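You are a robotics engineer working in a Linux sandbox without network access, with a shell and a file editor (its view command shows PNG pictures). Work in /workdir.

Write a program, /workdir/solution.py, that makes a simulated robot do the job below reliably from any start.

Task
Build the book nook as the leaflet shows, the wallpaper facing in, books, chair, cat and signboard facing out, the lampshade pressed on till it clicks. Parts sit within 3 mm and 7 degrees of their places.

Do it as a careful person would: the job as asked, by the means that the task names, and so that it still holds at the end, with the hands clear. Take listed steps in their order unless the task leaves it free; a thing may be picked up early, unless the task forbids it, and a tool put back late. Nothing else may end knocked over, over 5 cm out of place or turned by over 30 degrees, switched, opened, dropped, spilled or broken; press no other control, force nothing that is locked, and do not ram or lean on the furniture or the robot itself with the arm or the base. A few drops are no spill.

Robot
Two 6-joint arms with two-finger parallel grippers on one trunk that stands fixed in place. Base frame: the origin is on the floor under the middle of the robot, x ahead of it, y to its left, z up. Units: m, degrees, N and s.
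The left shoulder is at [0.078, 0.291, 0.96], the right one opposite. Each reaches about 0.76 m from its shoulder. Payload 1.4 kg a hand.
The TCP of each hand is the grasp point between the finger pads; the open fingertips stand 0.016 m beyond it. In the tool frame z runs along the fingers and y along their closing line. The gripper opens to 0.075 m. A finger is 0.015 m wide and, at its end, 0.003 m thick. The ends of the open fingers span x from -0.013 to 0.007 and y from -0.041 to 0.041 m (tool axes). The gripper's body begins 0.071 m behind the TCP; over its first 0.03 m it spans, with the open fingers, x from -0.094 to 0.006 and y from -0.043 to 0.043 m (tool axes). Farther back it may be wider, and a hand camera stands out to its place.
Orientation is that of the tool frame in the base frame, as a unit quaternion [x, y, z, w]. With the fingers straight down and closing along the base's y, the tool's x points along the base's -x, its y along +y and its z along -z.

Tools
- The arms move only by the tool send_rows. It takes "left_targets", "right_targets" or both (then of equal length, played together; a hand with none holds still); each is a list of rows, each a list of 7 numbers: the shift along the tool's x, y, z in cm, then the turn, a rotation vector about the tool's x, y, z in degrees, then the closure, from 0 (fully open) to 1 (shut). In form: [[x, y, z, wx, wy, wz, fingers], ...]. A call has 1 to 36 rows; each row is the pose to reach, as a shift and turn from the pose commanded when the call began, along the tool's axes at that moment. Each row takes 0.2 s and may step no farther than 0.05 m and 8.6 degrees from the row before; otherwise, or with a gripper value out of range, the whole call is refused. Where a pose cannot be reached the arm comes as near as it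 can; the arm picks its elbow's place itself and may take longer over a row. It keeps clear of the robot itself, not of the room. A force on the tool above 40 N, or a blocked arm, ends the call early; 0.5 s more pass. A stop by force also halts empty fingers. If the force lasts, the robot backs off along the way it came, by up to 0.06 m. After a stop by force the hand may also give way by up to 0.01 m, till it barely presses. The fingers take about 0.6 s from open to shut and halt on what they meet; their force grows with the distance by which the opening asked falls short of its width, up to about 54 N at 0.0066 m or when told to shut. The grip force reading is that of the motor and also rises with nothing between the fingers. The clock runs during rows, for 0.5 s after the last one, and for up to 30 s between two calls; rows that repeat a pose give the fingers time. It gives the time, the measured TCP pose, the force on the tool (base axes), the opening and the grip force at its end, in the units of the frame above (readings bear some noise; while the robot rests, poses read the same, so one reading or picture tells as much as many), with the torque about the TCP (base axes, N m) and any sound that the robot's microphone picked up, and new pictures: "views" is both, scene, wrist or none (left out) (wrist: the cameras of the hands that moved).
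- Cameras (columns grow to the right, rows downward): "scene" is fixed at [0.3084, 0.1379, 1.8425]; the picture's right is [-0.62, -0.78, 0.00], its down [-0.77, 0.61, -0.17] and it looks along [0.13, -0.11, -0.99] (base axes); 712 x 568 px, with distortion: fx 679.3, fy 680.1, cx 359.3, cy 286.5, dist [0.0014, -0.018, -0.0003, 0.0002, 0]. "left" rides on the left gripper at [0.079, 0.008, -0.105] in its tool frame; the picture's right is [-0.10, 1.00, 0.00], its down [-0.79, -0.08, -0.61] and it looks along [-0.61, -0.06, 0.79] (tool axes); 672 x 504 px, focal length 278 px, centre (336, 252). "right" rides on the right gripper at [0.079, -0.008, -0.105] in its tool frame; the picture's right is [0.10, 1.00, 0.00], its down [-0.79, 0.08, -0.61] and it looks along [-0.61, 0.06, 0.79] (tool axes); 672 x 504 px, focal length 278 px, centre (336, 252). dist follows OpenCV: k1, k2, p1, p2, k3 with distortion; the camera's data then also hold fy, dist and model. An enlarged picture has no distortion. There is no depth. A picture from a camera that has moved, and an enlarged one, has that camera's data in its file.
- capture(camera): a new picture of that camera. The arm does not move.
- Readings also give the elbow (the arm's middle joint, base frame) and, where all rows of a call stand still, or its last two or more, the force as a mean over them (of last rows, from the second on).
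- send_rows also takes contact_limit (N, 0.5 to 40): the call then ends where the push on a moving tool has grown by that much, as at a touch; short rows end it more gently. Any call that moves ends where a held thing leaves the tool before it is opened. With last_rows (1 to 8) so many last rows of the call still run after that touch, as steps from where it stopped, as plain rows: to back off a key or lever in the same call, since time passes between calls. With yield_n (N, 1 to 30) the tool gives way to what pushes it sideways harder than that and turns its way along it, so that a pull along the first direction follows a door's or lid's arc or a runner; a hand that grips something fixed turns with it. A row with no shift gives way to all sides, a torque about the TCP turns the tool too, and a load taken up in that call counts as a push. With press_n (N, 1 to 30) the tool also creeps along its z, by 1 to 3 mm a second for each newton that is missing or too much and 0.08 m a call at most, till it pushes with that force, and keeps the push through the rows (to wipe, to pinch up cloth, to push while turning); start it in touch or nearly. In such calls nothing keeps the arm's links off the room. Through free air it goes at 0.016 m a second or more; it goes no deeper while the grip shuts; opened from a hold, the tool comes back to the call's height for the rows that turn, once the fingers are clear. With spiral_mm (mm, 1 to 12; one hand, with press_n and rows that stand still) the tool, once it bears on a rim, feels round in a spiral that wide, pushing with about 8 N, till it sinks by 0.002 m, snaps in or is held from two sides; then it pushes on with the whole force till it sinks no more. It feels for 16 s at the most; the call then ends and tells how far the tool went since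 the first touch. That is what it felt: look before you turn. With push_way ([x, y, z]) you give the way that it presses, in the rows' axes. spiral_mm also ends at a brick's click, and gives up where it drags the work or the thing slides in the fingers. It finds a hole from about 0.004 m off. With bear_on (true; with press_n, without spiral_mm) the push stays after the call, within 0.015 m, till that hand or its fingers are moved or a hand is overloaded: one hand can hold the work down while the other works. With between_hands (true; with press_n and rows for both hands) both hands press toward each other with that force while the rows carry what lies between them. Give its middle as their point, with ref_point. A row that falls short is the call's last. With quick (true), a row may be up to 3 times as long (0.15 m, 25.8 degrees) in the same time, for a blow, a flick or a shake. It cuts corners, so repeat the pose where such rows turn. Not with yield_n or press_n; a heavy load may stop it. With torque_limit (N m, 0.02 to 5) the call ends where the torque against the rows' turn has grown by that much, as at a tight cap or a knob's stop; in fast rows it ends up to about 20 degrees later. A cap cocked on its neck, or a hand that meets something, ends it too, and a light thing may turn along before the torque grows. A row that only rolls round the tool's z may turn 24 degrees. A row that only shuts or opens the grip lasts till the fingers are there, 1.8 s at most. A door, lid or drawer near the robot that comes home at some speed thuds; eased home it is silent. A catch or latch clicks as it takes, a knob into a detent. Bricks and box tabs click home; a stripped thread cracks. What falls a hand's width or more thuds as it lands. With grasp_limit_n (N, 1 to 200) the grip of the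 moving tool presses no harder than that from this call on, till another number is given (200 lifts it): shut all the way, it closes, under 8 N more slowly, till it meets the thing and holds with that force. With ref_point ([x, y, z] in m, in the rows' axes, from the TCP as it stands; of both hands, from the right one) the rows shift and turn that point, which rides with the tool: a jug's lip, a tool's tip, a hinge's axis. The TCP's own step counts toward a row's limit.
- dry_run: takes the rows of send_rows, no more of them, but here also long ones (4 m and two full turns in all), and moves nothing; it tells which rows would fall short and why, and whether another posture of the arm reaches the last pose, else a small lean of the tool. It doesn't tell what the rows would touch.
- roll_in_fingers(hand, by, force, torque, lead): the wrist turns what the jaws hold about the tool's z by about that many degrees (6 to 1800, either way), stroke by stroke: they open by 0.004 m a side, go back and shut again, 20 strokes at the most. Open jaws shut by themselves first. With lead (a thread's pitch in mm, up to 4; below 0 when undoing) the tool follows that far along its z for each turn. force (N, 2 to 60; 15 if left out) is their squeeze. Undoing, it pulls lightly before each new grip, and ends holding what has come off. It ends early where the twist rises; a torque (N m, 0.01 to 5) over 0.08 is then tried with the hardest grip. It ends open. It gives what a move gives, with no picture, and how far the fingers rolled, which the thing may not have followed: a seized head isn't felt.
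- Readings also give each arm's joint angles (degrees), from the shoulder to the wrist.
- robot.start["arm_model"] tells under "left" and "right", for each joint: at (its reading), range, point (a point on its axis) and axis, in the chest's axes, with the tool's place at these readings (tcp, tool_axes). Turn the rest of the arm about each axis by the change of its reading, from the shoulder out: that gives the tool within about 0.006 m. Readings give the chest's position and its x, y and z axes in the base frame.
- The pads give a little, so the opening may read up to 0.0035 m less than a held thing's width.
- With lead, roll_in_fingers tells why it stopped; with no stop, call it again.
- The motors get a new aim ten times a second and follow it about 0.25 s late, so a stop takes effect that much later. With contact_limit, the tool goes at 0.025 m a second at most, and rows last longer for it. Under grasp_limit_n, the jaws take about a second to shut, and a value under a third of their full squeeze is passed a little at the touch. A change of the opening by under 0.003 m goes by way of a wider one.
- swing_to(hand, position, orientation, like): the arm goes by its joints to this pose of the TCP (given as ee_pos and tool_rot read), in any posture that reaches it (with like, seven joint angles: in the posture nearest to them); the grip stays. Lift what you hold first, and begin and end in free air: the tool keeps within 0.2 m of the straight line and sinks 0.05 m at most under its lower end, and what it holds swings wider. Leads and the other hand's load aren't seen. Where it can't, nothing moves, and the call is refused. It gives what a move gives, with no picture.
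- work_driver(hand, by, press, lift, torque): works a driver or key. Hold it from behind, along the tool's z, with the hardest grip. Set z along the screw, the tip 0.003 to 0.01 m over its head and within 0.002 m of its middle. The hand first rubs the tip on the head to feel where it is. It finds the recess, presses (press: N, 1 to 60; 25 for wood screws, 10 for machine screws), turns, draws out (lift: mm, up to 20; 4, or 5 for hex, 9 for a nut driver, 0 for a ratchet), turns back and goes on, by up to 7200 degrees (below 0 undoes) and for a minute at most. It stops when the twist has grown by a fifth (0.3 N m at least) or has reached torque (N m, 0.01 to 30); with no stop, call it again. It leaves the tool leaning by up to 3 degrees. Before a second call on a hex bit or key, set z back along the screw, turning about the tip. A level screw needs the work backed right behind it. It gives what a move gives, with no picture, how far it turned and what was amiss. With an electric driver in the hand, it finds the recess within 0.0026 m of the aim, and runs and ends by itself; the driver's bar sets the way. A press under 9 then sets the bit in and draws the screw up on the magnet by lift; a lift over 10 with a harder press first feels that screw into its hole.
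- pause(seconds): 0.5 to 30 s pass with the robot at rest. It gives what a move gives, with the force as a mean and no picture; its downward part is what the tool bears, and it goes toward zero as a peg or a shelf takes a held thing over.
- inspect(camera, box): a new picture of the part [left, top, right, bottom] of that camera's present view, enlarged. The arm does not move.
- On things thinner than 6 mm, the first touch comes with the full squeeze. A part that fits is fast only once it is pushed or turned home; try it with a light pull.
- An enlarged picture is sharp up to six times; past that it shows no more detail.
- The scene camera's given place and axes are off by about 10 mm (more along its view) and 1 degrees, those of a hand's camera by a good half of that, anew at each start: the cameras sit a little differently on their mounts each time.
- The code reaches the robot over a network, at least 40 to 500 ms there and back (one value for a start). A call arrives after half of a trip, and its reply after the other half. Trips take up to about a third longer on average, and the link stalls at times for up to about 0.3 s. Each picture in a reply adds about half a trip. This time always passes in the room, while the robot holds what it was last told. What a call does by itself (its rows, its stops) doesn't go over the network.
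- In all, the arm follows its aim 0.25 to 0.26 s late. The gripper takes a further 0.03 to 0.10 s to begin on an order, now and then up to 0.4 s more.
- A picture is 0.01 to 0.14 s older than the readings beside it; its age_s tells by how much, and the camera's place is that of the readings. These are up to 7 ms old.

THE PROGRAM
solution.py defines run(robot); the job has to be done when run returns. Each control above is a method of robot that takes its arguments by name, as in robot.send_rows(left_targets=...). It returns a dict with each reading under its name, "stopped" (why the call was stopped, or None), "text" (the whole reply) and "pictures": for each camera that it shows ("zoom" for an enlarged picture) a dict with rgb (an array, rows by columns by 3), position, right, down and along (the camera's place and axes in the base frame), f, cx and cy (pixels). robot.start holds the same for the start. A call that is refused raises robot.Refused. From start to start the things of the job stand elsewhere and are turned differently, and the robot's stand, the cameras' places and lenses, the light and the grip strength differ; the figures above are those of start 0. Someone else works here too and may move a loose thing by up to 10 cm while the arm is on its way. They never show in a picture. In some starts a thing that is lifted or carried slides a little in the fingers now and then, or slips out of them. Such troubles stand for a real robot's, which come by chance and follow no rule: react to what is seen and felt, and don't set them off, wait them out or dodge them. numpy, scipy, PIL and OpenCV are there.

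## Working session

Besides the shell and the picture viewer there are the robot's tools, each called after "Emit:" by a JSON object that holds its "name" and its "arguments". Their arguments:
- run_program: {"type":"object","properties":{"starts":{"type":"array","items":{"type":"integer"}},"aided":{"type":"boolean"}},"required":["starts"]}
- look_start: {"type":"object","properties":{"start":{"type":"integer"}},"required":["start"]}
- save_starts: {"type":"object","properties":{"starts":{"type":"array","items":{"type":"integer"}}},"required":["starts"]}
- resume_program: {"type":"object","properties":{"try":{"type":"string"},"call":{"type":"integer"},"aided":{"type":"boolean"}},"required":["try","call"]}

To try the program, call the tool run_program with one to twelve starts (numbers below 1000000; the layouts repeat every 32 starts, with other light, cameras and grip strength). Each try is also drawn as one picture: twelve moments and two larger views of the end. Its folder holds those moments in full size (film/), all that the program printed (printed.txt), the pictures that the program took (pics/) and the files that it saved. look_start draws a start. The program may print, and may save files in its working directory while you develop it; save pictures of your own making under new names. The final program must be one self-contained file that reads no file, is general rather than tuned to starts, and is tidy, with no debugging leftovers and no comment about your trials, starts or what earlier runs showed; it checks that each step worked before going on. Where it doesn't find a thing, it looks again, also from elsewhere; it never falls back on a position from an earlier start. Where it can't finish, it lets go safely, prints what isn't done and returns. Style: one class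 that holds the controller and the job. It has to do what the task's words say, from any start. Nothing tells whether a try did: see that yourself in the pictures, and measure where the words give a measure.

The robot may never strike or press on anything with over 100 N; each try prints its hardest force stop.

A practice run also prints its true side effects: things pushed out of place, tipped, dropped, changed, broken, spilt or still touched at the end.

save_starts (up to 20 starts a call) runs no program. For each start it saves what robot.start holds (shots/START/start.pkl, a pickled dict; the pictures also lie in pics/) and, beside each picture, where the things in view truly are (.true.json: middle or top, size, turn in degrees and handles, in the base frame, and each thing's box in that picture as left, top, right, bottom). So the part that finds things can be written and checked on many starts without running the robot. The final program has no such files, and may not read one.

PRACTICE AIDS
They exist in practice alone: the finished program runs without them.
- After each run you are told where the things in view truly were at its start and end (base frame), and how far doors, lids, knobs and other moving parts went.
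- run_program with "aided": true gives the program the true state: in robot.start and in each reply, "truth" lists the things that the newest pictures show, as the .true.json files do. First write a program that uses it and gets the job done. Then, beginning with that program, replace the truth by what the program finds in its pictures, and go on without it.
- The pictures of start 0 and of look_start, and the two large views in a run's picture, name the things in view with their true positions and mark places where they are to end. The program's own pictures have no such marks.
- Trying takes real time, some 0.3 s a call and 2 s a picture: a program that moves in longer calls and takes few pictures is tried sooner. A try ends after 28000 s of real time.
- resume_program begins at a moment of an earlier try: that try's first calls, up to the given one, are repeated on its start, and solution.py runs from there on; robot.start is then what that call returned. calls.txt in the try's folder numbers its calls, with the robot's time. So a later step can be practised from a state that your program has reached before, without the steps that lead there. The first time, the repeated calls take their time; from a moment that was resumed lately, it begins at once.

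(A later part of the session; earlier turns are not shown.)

```bash
cd /workdir && cat src/belief.py src/arm.py
```

```text
# ---------------------------------------------------------------- what is known of the places

def slight(T):
    """Shift and rotation vector of a pose that is nearly none."""
    return np.array([*T[:3, 3], (T[2, 1] - T[1, 2]) / 2, (T[0, 2] - T[2, 0]) / 2, (T[1, 0] - T[0, 1]) / 2])


def spread(level, height, tilt, yaw):
    """Six deviations from millimetres and degrees."""
    return np.array([level * MM, level * MM, height * MM, tilt * RAD, tilt * RAD, yaw * RAD])


class Belief:
    """One Kalman filter over the errors of the arms, the cameras and the things' poses, in named blocks."""

    def __init__(self):
        self.blocks, self.mean, self.covariance = {}, np.zeros(0), np.zeros((0, 0))

    def __getitem__(self, key):
        return self.mean[self.blocks[key]]

    def reset(self, key, deviations):
        if key not in self.blocks:
            self.blocks[key] = slice(len(self.mean), len(self.mean) + len(deviations))
            self.mean = np.pad(self.mean, (0, len(deviations)))
            self.covariance = np.pad(self.covariance, (0, len(deviations)))
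        self.fade(key, np.zeros(len(deviations)), deviations)

    def fade(self, key, kept, deviations):
        """Keeps these shares of a block's values and adds new errors of these sizes."""
        block = self.blocks[key]
        self.mean[block] *= kept
        self.covariance[block] *= np.reshape(kept, (-1, 1))
        self.covariance[:, block] *= kept
        self.covariance[block, block] += np.diag(np.square(deviations))

    def linear(self, function, keys):
        """A pose that depends on these blocks, and its derivative in its own frame."""
        T = function()
        back, slope = inv(T), np.zeros((6, len(self.mean)))
        for key in set(keys):
            for i in range(self.blocks[key].start, self.blocks[key].stop):
                self.mean[i] += 1e-5
                slope[:, i] = slight(back @ function()) / 1e-5
                self.mean[i] -= 1e-5
        return T, slope

    def variance(self, slope):
        return slope @ self.covariance @ slope.T

    def replace(self, key, slope):
        """Makes a block the error of a pose with this derivative."""
        block, cross, own = self.blocks[key], slope @ self.covariance, self.variance(slope)
        self.mean[block] = 0
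        self.covariance[block], self.covariance[:, block] = cross, cross.T
        self.covariance[block, block] = own

    def learn(self, slope, information, pull):
        """Takes in a measurement, given as its information matrix and that matrix times its value."""
        cross = self.covariance @ slope.T
        gain = cross @ np.linalg.inv(np.eye(len(slope)) + information @ slope @ cross)
        self.mean += gain @ pull
        self.covariance -= gain @ information @ cross.T
        self.covariance = (self.covariance + self.covariance.T) / 2


class Thing:
    """A thing of the kit where it is believed to be: on the table, on another thing or in a hand."""

    def __init__(self, kind, belief):
        self.kind, self.name, self.shape, self.belief = kind, kind.name, kind.shape, belief
        self.parent, self.local, self.seated = None, None, False
        belief.reset(self.name, np.ones(6))

    @property
    def keys(self):
        return [self.name] + (self.parent.keys if self.parent else [])

    @property
    def relative(self):
        return self.local @ from_vector(self.belief[self.name])

    @property
    def pose(self):
        return self.parent.pose @ self.relative if self.parent else self.relative

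    @property
    def body(self):
        return Body(self.shape, self.pose, self.name)

    def put(self, parent, local, deviations):
        """Starts afresh from a pose in the parent's frame."""
        self.parent, self.local = parent, local
        self.belief.reset(self.name, deviations)

    def hand_over(self, parent):
        """Changes the parent, and keeps the pose and all that is known of it."""
        local, slope = self.belief.linear(lambda: inv(parent.pose) @ self.pose if parent else self.pose,
                                          self.keys + (parent.keys if parent else []))
        self.parent, self.local = parent, local
        self.belief.replace(self.name, slope)

    def loosen(self, deviations):
        self.belief.fade(self.name, np.ones(6), deviations)


# ---------------------------------------------------------------- the arms

SHOULDER, UPPER, FOREARM, FOREARM_RISE, WRIST = 0.02, 0.264, 0.245, 0.06, 0.0737
HAND = np.array([0.044, 0, 0.1666])
OPEN = 0.075
ROW = np.array([100, 100, 100, 1 / RAD, 1 / RAD, 1 / RAD])


def finger_shape(gap):
    """The two fingers as the hand's camera sees them, in the tool frame."""
    levels = [(16, -5.6, -0.4, 2.2), (-9.5, -27.3, 0.2, 6.9), (-42, -59.6, 2.9, 20.2)]
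    rings = [np.array([(x, gap / MM / 2 + y, z) for x in (back, 6.5) for y in ys]) for z, back, *ys in levels]
    shape = Shape([Solid(np.r_[a, b] * (1, side, 1), BLACK) for side in (-1, 1) for a, b in zip(rings, rings[1:])])
    real = shape.edges[:, :2, 2].max(1) - np.minimum(shape.edges[:, :2, 2].min(1), 0) > 5 * MM
    shape.edges, shape.crease = shape.edges[real], np.zeros(real.sum(), bool)
    return shape


PALM = Shape([box((-97, 8), (-66, 66), (-88, -43), BLACK, False),
              lathe([(30, -197), (30, -88)], UNKNOWN, (-44, 0), 8, False),
              box((-125, -15), (-30, 30), (-197, -137), UNKNOWN, False)])


class Arm:
    """One arm: its kinematics, its readings, the pose it was told and the pose it is believed to have."""

    def __init__(self, robot, side, belief):
        self.robot, self.side, self.belief = robot, side, belief
        left = side == "left"
        self.signs = np.array([-1, 1, 1, 1, -1, -1.0]) if left else np.ones(6)
        self.base = np.array([0.06, 0.3 if left else -0.3, 0.96])
        ends = np.array(robot.start["arm_model"][side]["range"]).T
        self.limits = np.sort([self.own_angles(end) for end in ends], axis=0)
        self.keys = [side + " joints", side + " slop"]
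        self.eye_keys = self.keys + [side + " eye"]
        self.forget()
        self.angles = self.own_angles(robot.start[side + "_joint angles"])
        self.aim = self.forward(self.angles)
        self.slack, self.closure, self.load, self.adrift = np.zeros(3), 0.0, None, False
        self.lag, self.friction = np.zeros(6), np.array([0.2, 0.55, 0.55, 0.35, 0.2, 0.2]) * RAD
        self.note(robot.start)
        self.lens, self.balance = View(robot.start["pictures"][side]), np.zeros(3)
        self.mount = inv(self.forward(self.angles)) @ self.lens.given

    def forget(self):
        """Back to what is known beforehand of the joints' offsets, sag and backlash and of the camera's mount."""
        self.belief.reset(self.side + " joints", np.r_[np.full(6, 2 * RAD), np.full(3, 0.03), np.full(3, 0.15 * RAD),
                                                       np.full(3, 0.5 * MM)])
        self.belief.reset(self.side + " slop", np.full(6, 0.12 * RAD))
        self.belief.reset(self.side + " eye", spread(6, 6, 0.6, 0.6))

    def own_angles(self, reading):
        return (np.array(reading)[[0, 1, 3, 4, 5, 6]] - (0, 0, 0, 0, 90, 0)) * RAD * self.signs

    def forward(self, q):
        pitches = np.cumsum(q[1:4])
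        s, c = np.sin(pitches), np.cos(pitches)
        out = SHOULDER + UPPER * s[0] + FOREARM * s[1] - FOREARM_RISE * c[1] + WRIST * s[2]
        up = UPPER * c[0] + FOREARM * c[1] + FOREARM_RISE * s[1] + WRIST * c[2]
        T = turn(2, q[0]) @ turn(1, pitches[2]) @ turn(0, q[4]) @ turn(2, q[5])
        T[:3, 3] = self.base + (out * math.cos(q[0]), out * math.sin(q[0]), up) + T[:3, :3] @ HAND
        return T

    def solve(self, poses):
        """Joint angles for one or many poses, and the room that is left: to the joints' ends and to full stretch."""
        R = poses[..., :3, :3]
        wrist = poses[..., :3, 3] - R @ HAND - self.base
        azimuth = np.arctan2(wrist[..., 1], wrist[..., 0])
        c, s = np.cos(azimuth)[..., None], np.sin(azimuth)[..., None]
        out, side = c * R[..., 0, :] + s * R[..., 1, :], c * R[..., 1, :] - s * R[..., 0, :]
        pitch = np.arctan2(out[..., 2], R[..., 2, 2]) % (2 * math.pi)
        r = np.hypot(wrist[..., 0], wrist[..., 1]) - SHOULDER - WRIST * np.sin(pitch)
        h = wrist[..., 2] - WRIST * np.cos(pitch)
        lower = math.hypot(FOREARM, FOREARM_RISE)
        bend = np.arccos(np.clip((r * r + h * h - UPPER ** 2 - lower ** 2) / (2 * UPPER * lower), -1, 1))
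        shoulder = np.arctan2(r, h) - np.arctan2(lower * np.sin(bend), UPPER + lower * np.cos(bend))
        elbow = bend + math.atan2(FOREARM_RISE, FOREARM)
        q = np.stack([azimuth, shoulder, elbow, pitch - shoulder - elbow, -np.arcsin(np.clip(side[..., 2], -1, 1)),
                      np.arctan2(side[..., 0], side[..., 1])], -1)
        return q, np.minimum(q - self.limits[0], self.limits[1] - q).min(-1), UPPER + lower - np.hypot(r, h)

    def error(self, q):
        """How far the links stand from the motors' readings, by the joints' offsets and their sag."""
        values = self.belief[self.side + " joints"]
        fore = q[..., 1] + q[..., 2]
        wrist = 0.1 * np.sin(fore + q[..., 3])
        elbow = wrist + 1.6 * (FOREARM * np.sin(fore) - FOREARM_RISE * np.cos(fore))
        none = np.zeros_like(fore)
        sag = np.stack([none, elbow + 0.69 * np.sin(q[..., 1]), elbow, wrist, none, none], -1)
        return values[:6] + sag * np.r_[0, values[6:9], 0, 0]

    @property
    def pose(self):
        values = self.belief[self.side + " joints"]
        q = self.angles + self.error(self.angles) + self.belief[self.side + " slop"]
        q[[0, 4, 5]] += values[9:12] * self.slack
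        T = self.forward(q)
        T[:3, 3] += values[12:]
        return T

    @property
    def camera(self):
        return self.pose @ self.mount @ from_vector(self.belief[self.side + " eye"])

    @property
    def bodies(self):
        at = self.pose
        return [Body(finger_shape(self.gap), at), Body(PALM, at)]

    def motor_angles(self, poses):
        """The readings at which the tool truly has these poses."""
        q = self.solve(poses)[0]
        return q - self.error(q - self.error(q))

    def note(self, reply):
        """Takes the readings of a reply; the tool's place makes the joint angles finer."""
        self.reply, self.gap = reply, reply[self.side + "_finger_gap"]
        coarse = self.own_angles(reply[self.side + "_joint angles"])
        tool = pose(Rotation.from_quat(reply[self.side + "_tool_rot"]).as_matrix(), reply[self.side + "_ee_pos"])

        def misses(q):
            return np.r_[(q - coarse) / (0.05 * RAD), slight(inv(tool) @ self.forward(q)) / spread(0.1, 0.1, 0.06, 0.06)]

        slope = np.array([(misses(coarse + 1e-5 * way) - misses(coarse)) / 1e-5 for way in np.eye(6)]).T
        self.take_angles(coarse - np.linalg.lstsq(slope, misses(coarse), rcond=None)[0])

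    def take_angles(self, angles):
        step, self.angles = angles - self.angles, angles
        self.slack = np.clip(self.slack + step[[0, 4, 5]] / (0.1 * RAD), -1, 1)
        kept = np.exp(-np.abs(step) / (2 * RAD) - min(0.1, np.abs(step).max() / (2 * RAD)))
        self.belief.fade(self.side + " slop", kept, 0.12 * RAD * np.sqrt(1 - kept ** 2))

    def send(self, aims, closure=None, **options):
        """Plays rows to these poses, which are given as the motors read them."""
        self.closure = self.closure if closure is None else closure
        for first in range(0, len(aims), 36):
            rows = [[*(to_vector(inv(self.aim) @ aim) * ROW).tolist(), self.closure] for aim in aims[first:first + 36]]
            self.note(self.robot.send_rows(**{self.side + "_targets": rows}, **options))
            self.aim = aims[first + len(rows) - 1]
            if self.reply["stopped"] or "press_n" in options:
                self.aim, self.adrift = self.forward(self.angles + self.lag), True
                break
        return self.reply

    def glide(self, aim, step=0.03, **options):
        """Moves the aim along a straight line."""
        way = to_vector(inv(self.aim) @ aim)
        count = max(1, math.ceil(max(np.linalg.norm(way[:3]) / step, np.linalg.norm(way[3:]) / (7 * RAD))))
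        return self.send([blend(self.aim, aim, (k + 1) / count) for k in range(count)], **options)

    def swing(self, aim):
        self.note(self.robot.swing_to(hand=self.side, position=aim[:3, 3].tolist(),
                                      orientation=Rotation.from_matrix(aim[:3, :3]).as_quat().tolist()))
        self.aim, self.adrift = aim, False

    def aim_for(self, target, coming_from):
        """The aim that leaves the tool truly at the target: each joint is told to go on by its friction."""
        q = self.motor_angles(target)
        way = np.clip((q - coming_from) / (0.12 * RAD), -1, 1)
        return self.forward(q + self.lag + self.friction * way)

    def learn_lag(self, coming_from):
        """After a move through free air, the joints that went far tell how much they trail their aim."""
        way = self.angles - coming_from
        miss = (self.solve(self.aim)[0] - self.angles - self.lag - self.friction * np.sign(way))
        miss = np.where(np.abs(way) > 0.5 * RAD, np.clip(miss, -RAD, RAD), 0)
        self.lag += 0.5 * miss
        self.friction = np.maximum(self.friction + 0.2 * miss * np.sign(way), 0.05 * RAD)

    def go(self, target, step=0.02, **options):
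        """A straight move through free air to a true pose."""
        start = self.angles
        self.glide(self.aim_for(target, start), step, **options)
        if not self.reply["stopped"]:
            self.learn_lag(start)

    def follow(self, corners, **options):
        """Goes along a way of states, slowly at its ends and with a halt at each corner."""
        states = []
        for a, b in zip(corners, corners[1:]):
            count = math.ceil(max(np.linalg.norm((b - a)[:3]) / 0.026, np.linalg.norm((b - a)[3:]) / (5.2 * RAD))) + 1
            share = np.arange(1, count + 1) / count
            states += list(a + (b - a) * (share - 0.35 * np.sin(2 * math.pi * share) / (2 * math.pi))[:, None])
        angles = self.motor_angles(poses_of(states))
        before = np.r_[[self.angles], angles][max(0, len(angles) - 3)]
        aims = [self.forward(q + self.lag) for q in angles[:-1]] + [self.aim_for(poses_of(states[-1]), before)]
        rows, last = [], self.aim
        for aim in aims:
            way = to_vector(inv(last) @ aim)
            count = math.ceil(max(np.linalg.norm(way[:3]) / 0.045, np.linalg.norm(way[3:]) / (8.3 * RAD), 1e-6))
            rows += [blend(last, aim, (k + 1) / count) for k in range(count)]
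            last = aim
        if not self.send(rows, **options)["stopped"]:
            self.learn_lag(before)

    def set_gap(self, gap, **options):
        return self.send([self.aim], float(np.clip(1 - gap / OPEN, 0, 1)), **options)

    def inspect(self, box):
        picture = self.robot.inspect(camera=self.side, box=box)["pictures"]["zoom"]
        self.take_angles(self.solve(View(picture).given @ inv(self.mount))[0])
        return picture


class SceneCamera:
    """The fixed camera."""

    def __init__(self, robot, belief):
        self.robot, self.belief, self.eye_keys = robot, belief, ["scene eye"]
        self.lens = View(robot.start["pictures"]["scene"])
        self.balance = np.zeros(3)
        belief.reset("scene eye", spread(10, 16, 1, 1))

    @property
    def camera(self):
        return self.lens.given @ from_vector(self.belief["scene eye"])

    def inspect(self, box):
        return self.robot.inspect(camera="scene", box=box)["pictures"]["zoom"]
```

```bash
cd /workdir && cat src/room.py src/eyes.py
```

```text
# ---------------------------------------------------------------- free room and ways through it

MARGINS = np.array([1.5, 3, 5, 8, 12, 18, 26, 38]) * MM
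CELL, MAP_CORNER, MAP_SIZE = 1.5 * MM, np.array([0.05, -0.78]), (680, 1100)


def grid(*ranges, pitch=8.0):
    """Points on the outside of a box, given in mm."""
    ticks = [np.linspace(a, b, int(math.ceil((b - a) / pitch)) + 1) for a, b in ranges]
    points = np.stack(np.meshgrid(*ticks), -1).reshape(-1, 3)
    return points[((points == points.min(0)) | (points == points.max(0))).any(1)] * MM


def finger_cloud(gap):
    slices = []
    for z in np.r_[16:-10:-4, -12:-52:-7]:
        back, thick = np.interp(-z, (-16, 0, 40, 50), (-6, -18, -60, -95)), np.interp(-z, (-16, 10, 50), (3, 7.5, 24))
        slices.append(grid((back, 7), (gap / MM / 2, gap / MM / 2 + thick), (z, z), pitch=5 if z > -10 else 9))
    return np.concatenate([part * (1, side, 1) for part in slices for side in (-1, 1)])


def palm_cloud(gap):
    wide, around = gap / MM / 2 + 28, np.arange(40) * math.pi / 20
    wrist = [np.c_[r * np.cos(around) - 44, r * np.sin(around), np.full(40, z)] * MM
             for r, z in ((30, -110), (45, -137), (80, -140), (70, -195))]
    return np.concatenate([grid((-97, 7), (-wide, wide), (-50, -50), pitch=9), grid((-97, 7), (-48, 48), (-88, -62), pitch=13),
                           grid((7, 67), (-10, 10), (-122, -108), pitch=14),
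                           grid((67, 95), (-22, 22), (-122, -99), pitch=10), *wrist])


class Room:
    """Maps of how high the things reach, each grown by one of the margins."""

    def __init__(self, bodies, ground=0.0):
        pieces = [apply(body.pose, solid.points) for body in bodies for solid in body.shape.solids]
        pieces = [(points[:, 2].max(), cv2.convexHull(np.int32(np.round((points[:, 1::-1] - MAP_CORNER[::-1]) / CELL * 8))))
                  for points in pieces if points[:, 2].max() > ground]
        self.maps, self.top = [], max([ground] + [top for top, _ in pieces])
        for margin in MARGINS:
            heights = np.full(MAP_SIZE, round((ground + margin) * 1e4), np.int16)
            for top, outline in sorted(pieces, key=lambda piece: piece[0]):
                cv2.fillConvexPoly(heights, outline, round((top + margin) * 1e4), shift=3)
                cv2.polylines(heights, [outline], True, round((top + margin) * 1e4), round(2 * margin / CELL), shift=3)
            self.maps.append(heights.ravel())

    def clearance(self, poses, cloud):
        """For each pose, the widest margin by which these points, carried by it, keep clear."""
        result = np.zeros(len(poses))
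        for first in range(0, len(poses), 100):
            some = np.float32(poses[first:first + 100])
            points = some[:, :3, :3] @ np.float32(cloud.T) + some[:, :3, 3:]
            i, j = (np.clip(np.int32((points[:, k] - MAP_CORNER[k]) / CELL + 0.5), 0, MAP_SIZE[k] - 1) for k in (0, 1))
            cells, heights, clear = i * MAP_SIZE[1] + j, points[:, 2] * 1e4, np.arange(len(some))
            for margin, tops in zip(MARGINS, self.maps):
                clear = clear[(heights[clear] > tops[cells[clear]]).all(1)]
                result[first + clear] = margin
        return result


def poses_of(states):
    """Tool poses from rows of x, y, z, heading and lean."""
    x, y, z, heading, lean = np.moveaxis(np.asarray(states, float), -1, 0)
    ch, sh, cl, sl, none = np.cos(heading), np.sin(heading), np.cos(lean), np.sin(lean), 0 * x
    rows = [(-ch * cl, -sh, ch * sl, x), (-sh * cl, ch, sh * sl, y), (-sl, none, -cl, z), (none, none, none, none + 1)]
    return np.stack([np.stack(row, -1) for row in rows], -2)


def state_of(T, arm):
    """The reverse, with the heading counted the way that this arm's wrist can turn."""
    azimuth = math.atan2(*(T[1::-1, 3] - arm.base[1::-1]))
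    return np.r_[T[:3, 3], azimuth + wrap(math.atan2(-T[0, 1], T[1, 1]) - azimuth), math.atan2(-T[2, 0], -T[2, 2])]


STATE_SCALE = np.array([1, 1, 1, 0.12, 0.2])


def find_way(arm, room, cloud, start, goal):
    """Corners of a way for the tool between two states, as far from all things as can be had; None if there is none."""
    random = np.random.default_rng(0)
    ends = np.array([start, goal])
    own = room.clearance(poses_of(ends), cloud)
    _, own_joints, own_stretch = arm.solve(poses_of(ends))

    def free(states, margin):
        poses = poses_of(states)
        _, joints, stretch = arm.solve(poses)
        away = np.linalg.norm((states[:, None] - ends) * STATE_SCALE, axis=2)
        wanted = np.minimum(margin, (0.6 * own + 0.25 * away).min(1))
        wanted = np.r_[0, MARGINS][np.searchsorted(MARGINS, wanted, side="right")]
        good = (joints > min(3 * RAD, own_joints.min() - 0.5 * RAD)) & (stretch > min(4 * MM, own_stretch.min() - MM))
        good[good] = room.clearance(poses[good], cloud) >= wanted[good]
        return good

    def along(a, b):
        return np.linspace(a, b, int(np.linalg.norm((b - a) * STATE_SCALE) / (7 * MM)) + 2)

    for margin, count in ((38 * MM, 40), (26 * MM, 80), (18 * MM, 150), (12 * MM, 200), (8 * MM, 250), (5 * MM, 300)):
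        above = [end + (0, 0, rise, 0, 0) for end in ends for rise in (0.015, 0.04, 0.08, 0.13)]
        near = ends[random.integers(2, size=4 * count)] + random.normal(size=(4 * count, 5)) * (0.08, 0.08, 0, 0.15, 0.1)
        between = start + random.random((4 * count, 1)) * (goal - start)
        between += random.normal(size=(4 * count, 5)) * (0.07, 0.07, 0, 0.3, 0.2)
        drawn = random.permutation(np.r_[near, between])
        drawn[:, 2] += random.random(len(drawn)) ** 2 * 0.2
        nodes = np.r_[above, drawn]
        nodes = np.r_[ends, nodes[free(nodes, margin)][:count]]
        lengths = np.linalg.norm((nodes[:, None] - nodes) * STATE_SCALE, axis=2) + 0.04
        checked = set()
        for _ in range(2 * count):
            before = dijkstra(lengths, indices=0, return_predecessors=True)[1]
            if before[1] < 0:
                break
            way = [1]
            while way[0]:
                way.insert(0, before[way[0]])
            for a, b in zip(way, way[1:]):
                if (a, b) not in checked and not free(along(nodes[a], nodes[b]), margin).all():
                    lengths[a, b] = lengths[b, a] = 0
                    break
                checked.add((a, b))
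            else:
                return nodes[way]
    return None


# ---------------------------------------------------------------- looking

def in_line(eye, target, bodies):
    """The bodies that may stand before or right behind the target, seen from the eye."""
    def cone(body):
        to = apply(body.pose, (body.shape.low + body.shape.high) / 2) - eye
        radius, distance = np.linalg.norm(body.shape.high - body.shape.low) / 2, np.linalg.norm(to)
        return to / distance, math.asin(radius / distance) if radius < distance else math.pi

    way, width = cone(target)
    return [body for body in bodies for other, wide in [cone(body)]
            if math.acos(np.clip(way @ other, -1, 1)) < width + wide + 0.02]


def blur_of(view, body, covariance):
    """By how many pixels a body with this uncertainty may stand off its expected place."""
    root = np.linalg.cholesky(covariance)
    corners = view.project(apply(body.pose, body.shape.corners))
    seen = view.inside(corners, -150) | ~view.inside(corners, -150).any()
    shifts = [view.project(apply(body.pose @ from_vector(0.1 * v), body.shape.corners)) - corners for v in root.T]
    return float(np.median(10 * np.sqrt(np.square(shifts).sum((0, 2)))[seen]))


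def with_model_error(fit, eye, body):
    """A fit's evidence and pull, weakened by what the drawn shape may differ from the real one."""
    size = np.linalg.norm(body.shape.high - body.shape.low) / 2
    sight = apply(inv(body.pose), eye)
    error = np.diag(np.r_[np.full(3, 0.1 * MM), np.full(3, 0.12 * MM / size)] ** 2)
    error[:3, :3] += np.outer(sight, sight) * (0.12 * MM / size) ** 2
    weaken = np.linalg.inv(np.eye(6) + fit.evidence @ error)
    return weaken @ fit.evidence, weaken @ (fit.evidence + fit.prior) @ fit.vector


def mat_balance(rgb):
    """What has to be added to a picture's log colours to give the mat its own colour."""
    level, balance = logs(rgb[::3, ::3]).reshape(-1, 3), np.zeros(3)
    for width in (0.15, 0.1, 0.06):
        mat = (np.abs(chroma(level + balance) - chroma(logs(MAT))) < width).all(1) & (level.mean(1) > 4)
        if mat.mean() > 0.02:
            balance = logs(MAT) - np.median(level[mat], 0)
    return balance


def likeness(level, paint, width=0.13, sheens=(0, 35)):
    """How well log colours agree with a paint, lit or shaded, with or without a sheen: from 0 to 1."""
    bright = level.mean(-1)
    misses = [((chroma(level) - chroma(wanted)) ** 2).sum(-1) / (width ** 2 + (3.5 * np.exp(-bright)) ** 2)
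              + (np.maximum(np.abs(bright - wanted.mean() + 0.2) - 0.55, 0) / 0.25) ** 2
              for wanted in [logs(np.add(paint, sheen)) for sheen in sheens]]
    return np.exp(-0.5 * np.min(misses, 0))


class Colours:
    """Judges by the colours in a view whether bodies stand at a place. What known bodies cover says nothing."""

    def __init__(self, view, known):
        self.view, self.level = view, logs(view.smooth) + view.balance
        self.mat = likeness(self.level, MAT, 0.055, (0,))
        covered = np.zeros(self.mat.shape, np.uint8)
        for points in [apply(body.pose, solid.points) for body in known for solid in body.shape.solids]:
            if ((points - view.eye) @ view.pose[:3, 2]).max() > 0.02:
                outline = cv2.convexHull(np.int32(np.clip(view.project(points), -2e4, 2e4) + 0.5))
                cv2.fillConvexPoly(covered, outline, 1)
                cv2.polylines(covered, [outline], True, 1, 2)
        self.open = np.pad(1 - covered[1:-1, 1:-1], 1).astype(np.float32)
        self.maps = {}

    def agreement(self, paint):
        """A map that is high where the view has this paint; a paint of -1 is the mat, and of 0 any other."""
        if paint not in self.maps:
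            like = likeness(self.level, paint) if paint[0] > 0 else 0.6
            self.maps[paint] = self.open * (self.mat if paint[0] < 0 else (1 - self.mat) * like)
        return self.maps[paint]

    def pick(self, values, points):
        pixels = np.clip(np.int32(self.view.project(np.float32(points)) + 0.5), 0, self.view.size - 1)
        return values[pixels[..., 1], pixels[..., 0]]

    def template(self, bodies, count):
        """Points on the bodies as the view would show them, with their paints, and on a rim of mat around them."""
        points = np.concatenate([apply(body.pose, body.shape.points) for body in bodies])
        rim = 2 * MM + 0.03 * np.ptp(points, axis=0).max()
        pixels = self.view.project(np.concatenate([points + rim * way for way in np.r_[np.eye(3), -np.eye(3)]]))
        area = cv2.contourArea(cv2.convexHull(np.float32(pixels)))
        ticks = [np.arange(a, b, math.sqrt(area / count)) for a, b in zip(pixels.min(0), pixels.max(0))]
        rays = self.view.rays(np.stack(np.meshgrid(*ticks), -1).reshape(-1, 2))
        depth, paints, _ = cast(self.view.eye, rays, bodies)
        grown = cast(self.view.eye, rays, bodies, -rim)[0]
        paints = np.where(np.isfinite(depth)[:, None], np.nan_to_num(paints), -1)
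        depth = np.where(np.isfinite(depth), depth, grown)
        hit = np.isfinite(depth)
        return self.view.eye + rays[hit] * depth[hit, None], paints[hit]

    def scores(self, bodies, shifts=((0, 0, 0),), count=130):
        """For each shift of the bodies: how well the view agrees with them, and the share of them in sight."""
        points, paints = self.template(bodies, count)
        points, inner = points + np.array(shifts)[:, None], paints[:, 0] >= 0
        agreed = np.zeros(points.shape[:2])
        for paint in np.unique(paints, axis=0):
            same = (paints == paint).all(1)
            agreed[:, same] = self.pick(self.agreement(tuple(paint)), points[:, same])
        seen = self.pick(self.open, points)
        body, rim = (agreed[:, k].sum(1) / (0.85 * seen[:, k].sum(1) + 0.15 * k.sum() + 1e-6) for k in (inner, ~inner))
        return body * (0.5 + 0.5 * rim), seen[:, inner].mean(1)

    def search(self, bodies, symmetry, mat_outline):
        """The likeliest poses on the table, best first, for bodies that are given around the origin."""
        points = np.concatenate([apply(body.pose, body.shape.points) for body in bodies])
        size, z = np.ptp(points, axis=0)[:2], TABLE_Z - points[:, 2].min()
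        pitch = 1.5 * MM + 0.04 * size.min()
        places = np.stack(np.meshgrid(np.arange(0.2, 0.85, pitch), np.arange(-0.65, 0.8, pitch), z), -1).reshape(-1, 3)
        places = places[inside(mat_outline, places) > -10 * MM]
        solid = cv2.blur(self.open * (1 - self.mat), (3, 3))

        def best(places, yaws, middle):
            found = []
            for yaw in yaws:
                there = [Body(body.shape, upright(*middle, yaw) @ body.pose) for body in bodies]
                some = places[self.pick(solid, places + apply(turn(2, yaw), bodies[0].shape.centres[0])) > 0.3]
                if len(some):
                    scores = self.scores(there, some - middle)[0]
                    found += [(scores[k], some[k], yaw) for k in np.argsort(-scores)[:150]]
            return sorted(found, key=lambda entry: -entry[0])

        step = 15 * RAD if size.max() < 0.1 else 10 * RAD
        yaws = np.arange(0, 2 * math.pi / symmetry - 1e-6, step) if symmetry else [0]
        places = places[self.view.inside(self.view.project(places))]
        rough, fine = best(places, yaws, places.mean(0)) if len(places) else [], []
        near = np.array(list(itertools.product(np.arange(-4, 5) * 0.6 * pitch, repeat=2))) @ np.eye(2, 3)
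        while rough and len(fine) < 4:
            _, place, yaw = rough[0]
            fine += best(place + near, yaw + step * np.arange(-2, 3) / 3 if symmetry else [0], place)[:1]
            rough = [entry for entry in rough if math.dist(entry[1], place) > 0.7 * size.min()]
        return [(score, upright(*place, yaw)) for score, place, yaw in sorted(fine, key=lambda entry: -entry[0])]


def outline_of_mat(view):
    """Corners of the mat, as far as the view shows it."""
    mat = np.uint8(likeness(logs(view.smooth) + view.balance, MAT, 0.06, (0,)) > 0.4)
    _, labels, stats, _ = cv2.connectedComponentsWithStats(cv2.morphologyEx(mat, cv2.MORPH_OPEN, np.ones((5, 5))))
    areas = stats[1:, cv2.CC_STAT_AREA]
    pixels = np.argwhere(np.isin(labels, 1 + np.flatnonzero(areas > 0.08 * areas.max())))[:, ::-1]
    return view.on_level(cv2.convexHull(np.float32(pixels))[:, 0], TABLE_Z)[:, :2]


def inside(outline, points):
    """How far points lie inside a convex outline, seen from above."""
    planes = ConvexHull(outline).equations
    return -(points[..., :2] @ planes[:, :2].T + planes[:, 2]).max(-1)
```

```bash
cd /workdir && cat src/job.py exp/dbg.py exp/e7.py exp/e8.py tmp/new.py tmp/t5.py tmp/mont.py
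```

```text
# ---------------------------------------------------------------- the job

class Trouble(Exception):
    """A step did not go as planned."""


class BookNook:
    def __init__(self, robot):
        self.robot, self.belief = robot, Belief()
        self.arms = [Arm(robot, side, self.belief) for side in ("left", "right")]
        self.scene = SceneCamera(robot, self.belief)
        self.things = {kind.name: Thing(kind, self.belief) for kind in kit()}
        self.floor, self.parts = self.things["floor"], list(self.things.values())[3:]
        self.clouds = {thing.name: shape_cloud(thing.shape) for thing in self.things.values()}
        self.furniture = []

    # ------------------------------------------------------------ seeing

    def bodies(self, without=()):
        return [thing.body for thing in self.things.values()
                if thing.local is not None and thing not in without] + self.furniture

    def picture(self, eye, points, rim=12):
        """A new view that is enlarged to these points."""
        eye.lens.pose = eye.camera
        pixels = eye.lens.project(points)
        low, high = np.maximum(pixels.min(0) - rim, 0), np.minimum(pixels.max(0) + rim, eye.lens.size)
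        half = np.clip(((high - low) / eye.lens.size).max(), 1 / 5, 1) * eye.lens.size / 2
        middle = np.clip((low + high) / 2, half, eye.lens.size - half)
        picture = eye.inspect([int(v) for v in np.r_[middle - half, middle + half]])
        return View(picture, eye.camera, eye.balance)

    def expected(self, eye, thing):
        """Derivative and covariance of a thing's pose as this camera sees it."""
        _, slope = self.belief.linear(lambda: inv(eye.camera) @ thing.pose, eye.eye_keys + thing.keys)
        return slope, self.belief.variance(slope) + np.diag(spread(0.1, 0.1, 0.05, 0.05) ** 2)

    def fit(self, eye, view, thing, more=np.zeros(6)):
        """Lays a thing onto a view, within what is known of its place and this much more."""
        view.pose, body = eye.camera, thing.body
        prior = self.expected(eye, thing)[1] + np.diag(np.square(more))
        others = self.bodies([thing]) + [part for arm in self.arms for part in arm.bodies]
        fit = Fit([body], [(view, in_line(view.eye, body, others) + [TABLE])], body.pose, prior, 450)
        return fit.search(int(np.clip(3 * blur_of(view, body, prior), 6, 90)))

    def accept(self, eye, view, thing, fit):
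        self.belief.learn(self.expected(eye, thing)[0], *with_model_error(fit, view.eye, thing.body))

    def see(self, eye, view, thing, *wider, enough=0.6):
        """Finds a thing in a view and learns from it. If it is not where expected, the wider spreads are tried."""
        best, used = self.fit(eye, view, thing), np.zeros(6)
        for more in wider:
            if best.support < 0.8:
                fit = self.fit(eye, view, thing, more)
                if fit.support > best.support + 0.08:
                    best, used = fit, more
        if best.support < enough or best.count < 25:
            return False
        thing.loosen(used)
        self.accept(eye, view, thing, best)
        return True

    def outline(self, eye, *things):
        """Points that a picture must take in to show these things wherever they may be."""
        points = []
        for thing in things:
            slack = 2.5 * np.sqrt(np.diag(self.expected(eye, thing)[1])[:3].max()) + 2 * MM
            middle = (thing.shape.low + thing.shape.high) / 2
            points.append(apply(thing.pose, thing.shape.corners + slack * np.sign(thing.shape.corners - middle)))
        return np.concatenate(points)

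    def see_fingers(self, arm):
        """Finds where the hand's camera truly sits from the open fingers in its picture."""
        body = arm.bodies[0]
        view = self.picture(arm, apply(body.pose, grid((-10, 10), (-55, 55), (-35, 28), pitch=200)))
        slope = self.belief.linear(lambda: inv(arm.camera) @ arm.pose, arm.eye_keys)[1]
        prior = self.belief.variance(slope) + np.diag(spread(0.3, 0.3, 0.1, 0.1) ** 2)
        fit = Fit([body], [(view, [])], body.pose, prior).search(60)
        if fit.support > 0.6:
            weaken = np.linalg.inv(np.eye(6) + fit.evidence @ np.diag(spread(0.5, 0.5, 1.5, 1.5) ** 2))
            self.belief.learn(slope, weaken @ fit.evidence, weaken @ (fit.evidence + fit.prior) @ fit.vector)
        return fit.support > 0.6

    # ------------------------------------------------------------ moving

    def hand_cloud(self, arm, gap):
        cloud = [finger_cloud(gap), palm_cloud(gap)]
        if arm.load:
            cloud.append(apply(arm.load.relative, self.clouds[arm.load.name]))
        return np.concatenate(cloud)

    def travel(self, arm, target, gap=None):
        """Takes the hand and its load to a pose in free air."""
        if arm.adrift:
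            arm.swing(arm.forward(arm.angles + arm.lag))
        cloud = self.hand_cloud(arm, arm.gap if gap is None else max(gap, arm.gap))
        way = find_way(arm, Room(self.bodies([arm.load]), TABLE_Z), cloud, state_of(arm.pose, arm), state_of(target, arm))
        if way is None:
            raise Trouble("there is no free way for the hand")
        arm.follow(way, closure=None if gap is None else 1 - gap / OPEN)

    def rest_pose(self, arm):
        side = np.sign(arm.base[1])
        return tool_pose((0.24, 0.52 * side, 0.99), 0.6 * side, 0.15)

    def park(self, arm):
        if np.linalg.norm(arm.pose[:3, 3] - self.rest_pose(arm)[:3, 3]) > 0.04:
            self.travel(arm, self.rest_pose(arm))

    def calibrate(self, arm):
        """Learns the arm's errors from views of the floor plate out of very different postures."""
        random, middle = np.random.default_rng(1), self.floor.pose[:3, 3]
        states = np.r_[middle, math.atan2(*(middle - arm.base)[1::-1]), 0] + random.uniform(
            (-0.22, -0.22, 0.08, -1.8, -0.3), (0.06, 0.22, 0.24, 1.8, 0.7), (3000, 5))
        poses = poses_of(states)
        q, joints, stretch = arm.solve(poses)
        sight = np.einsum("nji,nj->ni", (poses @ arm.mount)[:, :3, :3], middle - (poses @ arm.mount)[:, :3, 3])
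        good = ((joints > 8 * RAD) & (stretch > 15 * MM) & (np.linalg.norm(sight, axis=1) < 0.3)
                & (np.abs(sight[:, 0]) < 0.55 * sight[:, 2]) & (sight[:, 1] < -0.2 * sight[:, 2])
                & (sight[:, 1] > -0.6 * sight[:, 2]))
        good[good] = Room(self.bodies(), TABLE_Z + 0.03).clearance(poses[good], self.hand_cloud(arm, OPEN)) > 0.03
        poses, q, chosen = poses[good], q[good], []
        for _ in range(6):
            apart = np.linalg.norm((q[:, None] - q[chosen]) * (3, 2, 1.5, 1.5, 1.5, 0.7), axis=2).min(1, initial=9)
            chosen.append(int(np.argmax(apart)))
        for k in sorted(chosen, key=lambda k: q[k, 5]):
            self.travel(arm, poses[k], OPEN)
            self.see(arm, self.picture(arm, self.outline(arm, self.floor)), self.floor)

import time, pickle
LOG=open('log.txt','w')
SC=np.array([1e3,1e3,1e3,1/RAD,1/RAD,1/RAD])
def log(*a):
    LOG.write(' '.join(np.array2string(x,precision=2,suppress_small=True,max_line_width=200) if isinstance(x,np.ndarray) else f'{x:.3g}' if isinstance(x,float) else str(x) for x in a)+'\n'); LOG.flush()
def overlay(view,targets,others=()):
    im=(255*(view.rgb[:,:,::-1]/255)**0.75).astype(np.uint8)
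    for b in targets:
        _,px,_,_=visible_edges(view,[b],[o for o in others if o is not b],1500)
        for u in np.round(px).astype(int): im[u[1],u[0]]=(255,255,0)
    return im
NPIC=[0]
def clock(job): return max(a.reply['clock'] for a in job.arms)
_picture=BookNook.picture
def picture(self,eye,*a,**k):
    v=_picture(self,eye,*a,**k); NPIC[0]+=1; v.n=NPIC[0]; v.drawn=[]; return v
BookNook.picture=picture
_fit=BookNook.fit
def fit(self,eye,view,thing,*a,**k):
    t=time.process_time(); f=_fit(self,eye,view,thing,*a,**k)
    log(f'    fit p{getattr(view,"n",0)} {getattr(eye,"side","scene")} {thing.name} sup {f.support:.2f} n {f.count} d',f.vector*SC,'sd',np.sqrt(np.diag(np.linalg.inv(f.prior)))*SC,f'{time.process_time()-t:.1f}s')
    if hasattr(view,'n') and f.count>12:
        b=Body(thing.shape,f.motion@thing.pose); _,px,_,_=visible_edges(view,[b],f.sights[0][1],1200); view.drawn.append(px)
        im=(255*(view.rgb[:,:,::-1]/255)**0.75).astype(np.uint8)
        for i,px in enumerate(view.drawn):
            for u in np.round(px).astype(int): im[u[1],u[0]]=[(255,255,0),(255,0,255),(0,255,255),(0,255,0)][i%4]
        cv2.imwrite(f'p{view.n:03d}.jpg',im,[1,92])
    return f
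BookNook.fit=fit
def from_truth(job,truth):
    shelves=iter(['red shelf','green shelf','blue shelf']); beams=iter(['back beam','front beam'])
    for t in truth:
        n=t['name'][6:]; n={'bookshelf':lambda:next(shelves),'roof beam':lambda:next(beams)}.get(n,lambda:n)()
        if n in job.things and n not in RACKED:
            job.things[n].put(None,upright(*t['centre'][:2],TABLE_Z+(.014 if n=='floor' else 0),t['yaw']*RAD),spread(1 if n=='floor' else 2,.4 if n=='floor' else .05,.02,2 if job.things[n].kind.symmetry else .02))
        if n in('picture wall','railing'):
            r,x,y=RACKED[n]; job.things[r].put(None,upright(*t['centre'][:2],TABLE_Z+.014,t['yaw']*RAD)@shift(-x*MM,-y*MM),spread(2,.3,.02,1))
    for n,(r,x,y) in RACKED.items(): job.things[n].put(job.things[r],shift(x*MM,y*MM),spread(.4,.2,.4,.3))
def save(job,name):
    S=dict(b=(job.belief.blocks,job.belief.mean,job.belief.covariance),n=NPIC[0],
      things={n:(getattr(t.parent,'name',getattr(t.parent,'side',None)),t.local,t.seated) for n,t in job.things.items()},
      arms=[dict({k:v for k,v in vars(a).items() if k not in('robot','belief','reply','lens','load')},load=a.load.name if a.load else None) for a in job.arms],
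      scene=(job.scene.lens.given,job.scene.balance),extra={k:v for k,v in vars(job).items() if k in KEEP})
    pickle.dump(S,open(name,'wb'))
KEEP=('furniture','table')
def load(job,name):
    S=pickle.load(open(name,'rb')); job.belief.blocks,job.belief.mean,job.belief.covariance=S['b']; NPIC[0]=S['n']; par=dict(job.things,**{a.side:a for a in job.arms})
    for n,(p,l,s) in S['things'].items(): t=job.things[n]; t.parent=par.get(p); t.local=l; t.seated=s
    for a,d in zip(job.arms,S['arms']): vars(a).update(d); a.load=job.things.get(a.load)
    job.scene.lens.given,job.scene.balance=S['scene']; vars(job).update(S['extra'])
def run(robot):
    job=BookNook(robot); from_truth(job,robot.start['truth']); L,R=job.arms
    for arm in job.arms: arm.swing(job.rest_pose(arm))
    for arm in (R,):
        log('fingers',job.see_fingers(arm),job.belief[arm.side+' eye']*SC)
        job.calibrate(arm); log(job.belief[arm.side+' joints'][:6]/RAD,job.belief[arm.side+' joints'][6:9],job.belief[arm.side+' joints'][9:12]/RAD,job.belief[arm.side+' eye']*SC,'lag',arm.lag/RAD,arm.friction/RAD,clock(job))
    arm=R
    for name,width in (('footstool',21),('table leg',13)):
        part=job.things[name]; grip=part.kind.grips[0]; c=part.pose[:3,3]
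        G=tool_pose(c+grip.point,math.atan2(*(c-arm.base)[1::-1]),25*RAD)@shift(*-PAD)
        job.travel(arm,shift(z=.04)@G,grip.width+.018); log('hover',to_vector(inv(shift(z=.04)@G)@arm.pose)*SC)
        job.see(arm,job.picture(arm,job.outline(arm,part)),part,spread(5,0,0,0))
        for _ in range(3):
            G[:3,3]=part.pose[:3,3]+grip.point-G[:3,:3]@PAD
            arm.go(G,.01); job.see(arm,job.picture(arm,job.outline(arm,part)),part)
            G[:3,3]=part.pose[:3,3]+grip.point-G[:3,:3]@PAD; e=arm.pose[:3,3]-G[:3,3]; log('at grasp',e*1e3)
            if np.abs(e).max()<.0015: break
        before=inv(arm.pose)@part.pose
        arm.set_gap(0,grasp_limit_n=20); log('gap',arm.gap,arm.reply[arm.side+'_gripper_force'])
        part.hand_over(arm); arm.load=part; part.loosen(np.r_[.0004,.002,.0003,.02,.02,0.001])
        arm.go(shift(z=.03)@G,.01); job.see(arm,job.picture(arm,job.outline(arm,part)),part,spread(3,3,6,0)); log('in hand',to_vector(inv(before)@part.relative)*SC,arm.gap)
        seat=job.floor.pose@part.kind.seat; c=seat[:3,3]
        h=math.atan2(*(c-arm.base)[1::-1])
        def want(z,off=(0,0)):
            T=tool_pose(c,h,25*RAD); P=T@part.relative; seat=job.floor.pose@part.kind.seat
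            axis=np.cross(P[:3,2],UP); T[:3,:3]=cv2.Rodrigues(axis)[0]@T[:3,:3]; P=T@part.relative
            T[:3,3]+=seat[:3,3]+(*off,z)-P[:3,3]; return T
        def miss(): 
            seat=job.floor.pose@part.kind.seat; return np.r_[apply(turn(2,-h),part.pose[:3,3]-seat[:3,3])*1e3,tilt_of(part.pose)/RAD]
        def look(tag):
            v=job.picture(arm,job.outline(arm,part),110); job.see(arm,v,job.floor,spread(20,0,0,5)); job.see(arm,v,part,spread(2,2,6,0)); log(tag,miss(),np.array(arm.reply[arm.side+'_force']),round(clock(job)))
        job.travel(arm,want(.03)); look('over')
        way=(arm.pose[:3,:3].T@-UP).tolist()
        for off in [(0,0),(.0025,0),(0,.0025),(0,0)]:
            off=apply(turn(2,h),(*off,0))[:2]
            arm.go(want(.009,off),.007); look('near')
            arm.send([arm.aim]*3,press_n=8,spiral_mm=4,push_way=way); log([l for l in arm.reply['text'].split('\n') if not l.startswith(('left','right','chest'))]); look('spiral')
            arm.glide(shift(z=.03)@arm.aim,.006); arm.swing(arm.aim_for(want(.03),arm.angles)); look('up')
        arm.go(want(.009),.007); look('near'); arm.glide(shift(z=-.022)@arm.aim,.004); look('pushed')
        arm.set_gap(grip.width+.012); part.hand_over(job.floor); arm.load=None; arm.glide(shift(z=.06)@arm.aim,.01); look('left')
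def run(robot):
    job=BookNook(robot)
    for arm in job.arms: arm.swing(job.rest_pose(arm))
    r=robot.capture(camera='scene'); full=r['pictures']['scene']; h,w=full['rgb'].shape[:2]
    D=dict(full=full,truth=r.get('truth'),start={k:v for k,v in robot.start.items()},reply={k:v for k,v in job.arms[1].reply.items()},tiles=[])
    D['whole']=robot.inspect(camera='scene',box=[0,0,w,h])['pictures']['zoom']
    for j in range(4):
        for i in range(4):
            b=[i*w//4,j*h//4,(i+1)*w//4,(j+1)*h//4]
            r=robot.inspect(camera='scene',box=b); D['tiles'].append((b,r['pictures']['zoom'],r.get('truth')))
    pickle.dump(D,open('D.pkl','wb'))
import sys,pickle,time,glob,json,os
for f in ['geom','vision','kit','belief','arm','room','eyes','job']: exec(compile(open(f'/workdir/src/{f}.py').read(),f'/workdir/src/{f}.py','exec'))
sys.path.insert(0,'/workdir/tmp'); from mont import mont
np.set_printoptions(precision=2,suppress=True,linewidth=170)
class Fake:
    def __init__(s,n): s.start=pickle.load(open(f'/workdir/shots/{n}/start.pkl','rb'))
class Scene:
    """offline robot with scene zooms from tiles"""
    def __init__(s,n,run='012'):
        s.D=D=pickle.load(open(f'/workdir/runs/{run}_start{n}/D.pkl','rb')); s.start=D['start']; s.truth=D['start']['truth']; s.calls=0
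        W=D['whole']; h,w=W['rgb'].shape[:2]; s.big=np.zeros((4*h,4*w,3),np.uint8); base=View(W)
        for b,p,_ in D['tiles']:
            v=View(p); xs,ys=np.meshgrid(np.arange(4*b[0],4*b[2]),np.arange(4*b[1],4*b[3]))
            px=v.project(base.eye+base.rays(np.stack([(xs+.5)/4-.5,(ys+.5)/4-.5],-1))).astype(np.float32)
            s.big[ys,xs]=cv2.remap(p['rgb'],px[...,0],px[...,1],cv2.INTER_LINEAR,borderMode=cv2.BORDER_REPLICATE)
    def inspect(s,camera,box):
        s.calls+=1; W=dict(s.D['whole']); h,w=W['rgb'].shape[:2]; k=w/(box[2]-box[0])
        if k>1.01:
            M=np.array([[4/k,0,4*box[0]+2/k-.5],[0,4/k,4*box[1]+2/k-.5]]); src=s.big if k>3 else cv2.GaussianBlur(s.big,(0,0),1.6/k)
            W.update(rgb=cv2.warpAffine(src,M,(w,h),flags=cv2.INTER_CUBIC|cv2.WARP_INVERSE_MAP,borderMode=cv2.BORDER_REPLICATE),f=W['f']*k,cx=(W['cx']-box[0])*k,cy=(W['cy']-box[1])*k)
        return {'pictures':{'zoom':W}}
exec(open('/workdir/tmp/new.py').read())
K={k.name:k for k in kit()}
order=['floor','wall rack','leaflet','small rack','back beam','front beam','red shelf','blue shelf','armchair','green shelf','table disc','lampshade','lamp stand','teapot','footstool','pot plant','table leg']
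ims=[]
for n in map(int,sys.argv[1:]):
    s=Scene(n); v=View(s.D['whole'],balance=mat_balance(s.D['whole']['rgb'])); out=outline_of_mat(v); known=[]; line=f'{n} '; t0=time.time()
    im=v.rgb[:,:,::-1].copy(); cv2.polylines(im,[np.int32(v.project(np.c_[out,0*out[:,0]+.74]))],True,(0,0,255))
    for name in order:
        g=[Body(K[name].shape,np.eye(4))]+[Body(K[p].shape,shift(x*MM,y*MM)) for p,(r,x,y) in RACKED.items() if r==name]
        c=Colours(v,known).search(g,K[name].symmetry,out); line+=f'{name[:7]} '+'/'.join(f'{100*x[0]:.0f}' for x in c[:2])+' '
        if c and c[0][0]>.3:
            b=[Body(x.shape,c[0][1]@x.pose) for x in g]; known+=b
            for u in np.int32(visible_edges(v,b,[],900)[1]+.5): im[u[1],u[0]]=(255,255,0)
            cv2.putText(im,name[:7],tuple(np.int32(v.project(c[0][1][:3,3])+(5,-8)).tolist()),0,.35,(0,0,255))
    print(line,f'{time.time()-t0:.0f}s'); ims.append(im)
mont(ims,'/workdir/tmp/a.png',2)
import sys, cv2, numpy as np
def mont(files, out, cols=3, scale=1.0, label=True):
    ims=[]
    for f in files:
        im=cv2.imread(f) if isinstance(f,str) else f
        if scale!=1: im=cv2.resize(im,None,fx=scale,fy=scale,interpolation=cv2.INTER_AREA)
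        im=im.copy()
        if label and isinstance(f,str): cv2.putText(im,f.split('/')[-1][:-4],(5,16),0,0.5,(0,255,255),1)
        ims.append(im)
    h=max(i.shape[0] for i in ims); w=max(i.shape[1] for i in ims)
    cols=min(cols,len(ims)); rows=-(-len(ims)//cols)
    o=np.zeros((rows*h,cols*w,3),np.uint8)
    for k,i in enumerate(ims): o[k//cols*h:k//cols*h+i.shape[0],k%cols*w:k%cols*w+i.shape[1]]=i
    cv2.imwrite(out,o)
if __name__=='__main__':
    mont(sys.argv[3:],'/workdir/tmp/a.png',int(sys.argv[1]),float(sys.argv[2]))
```

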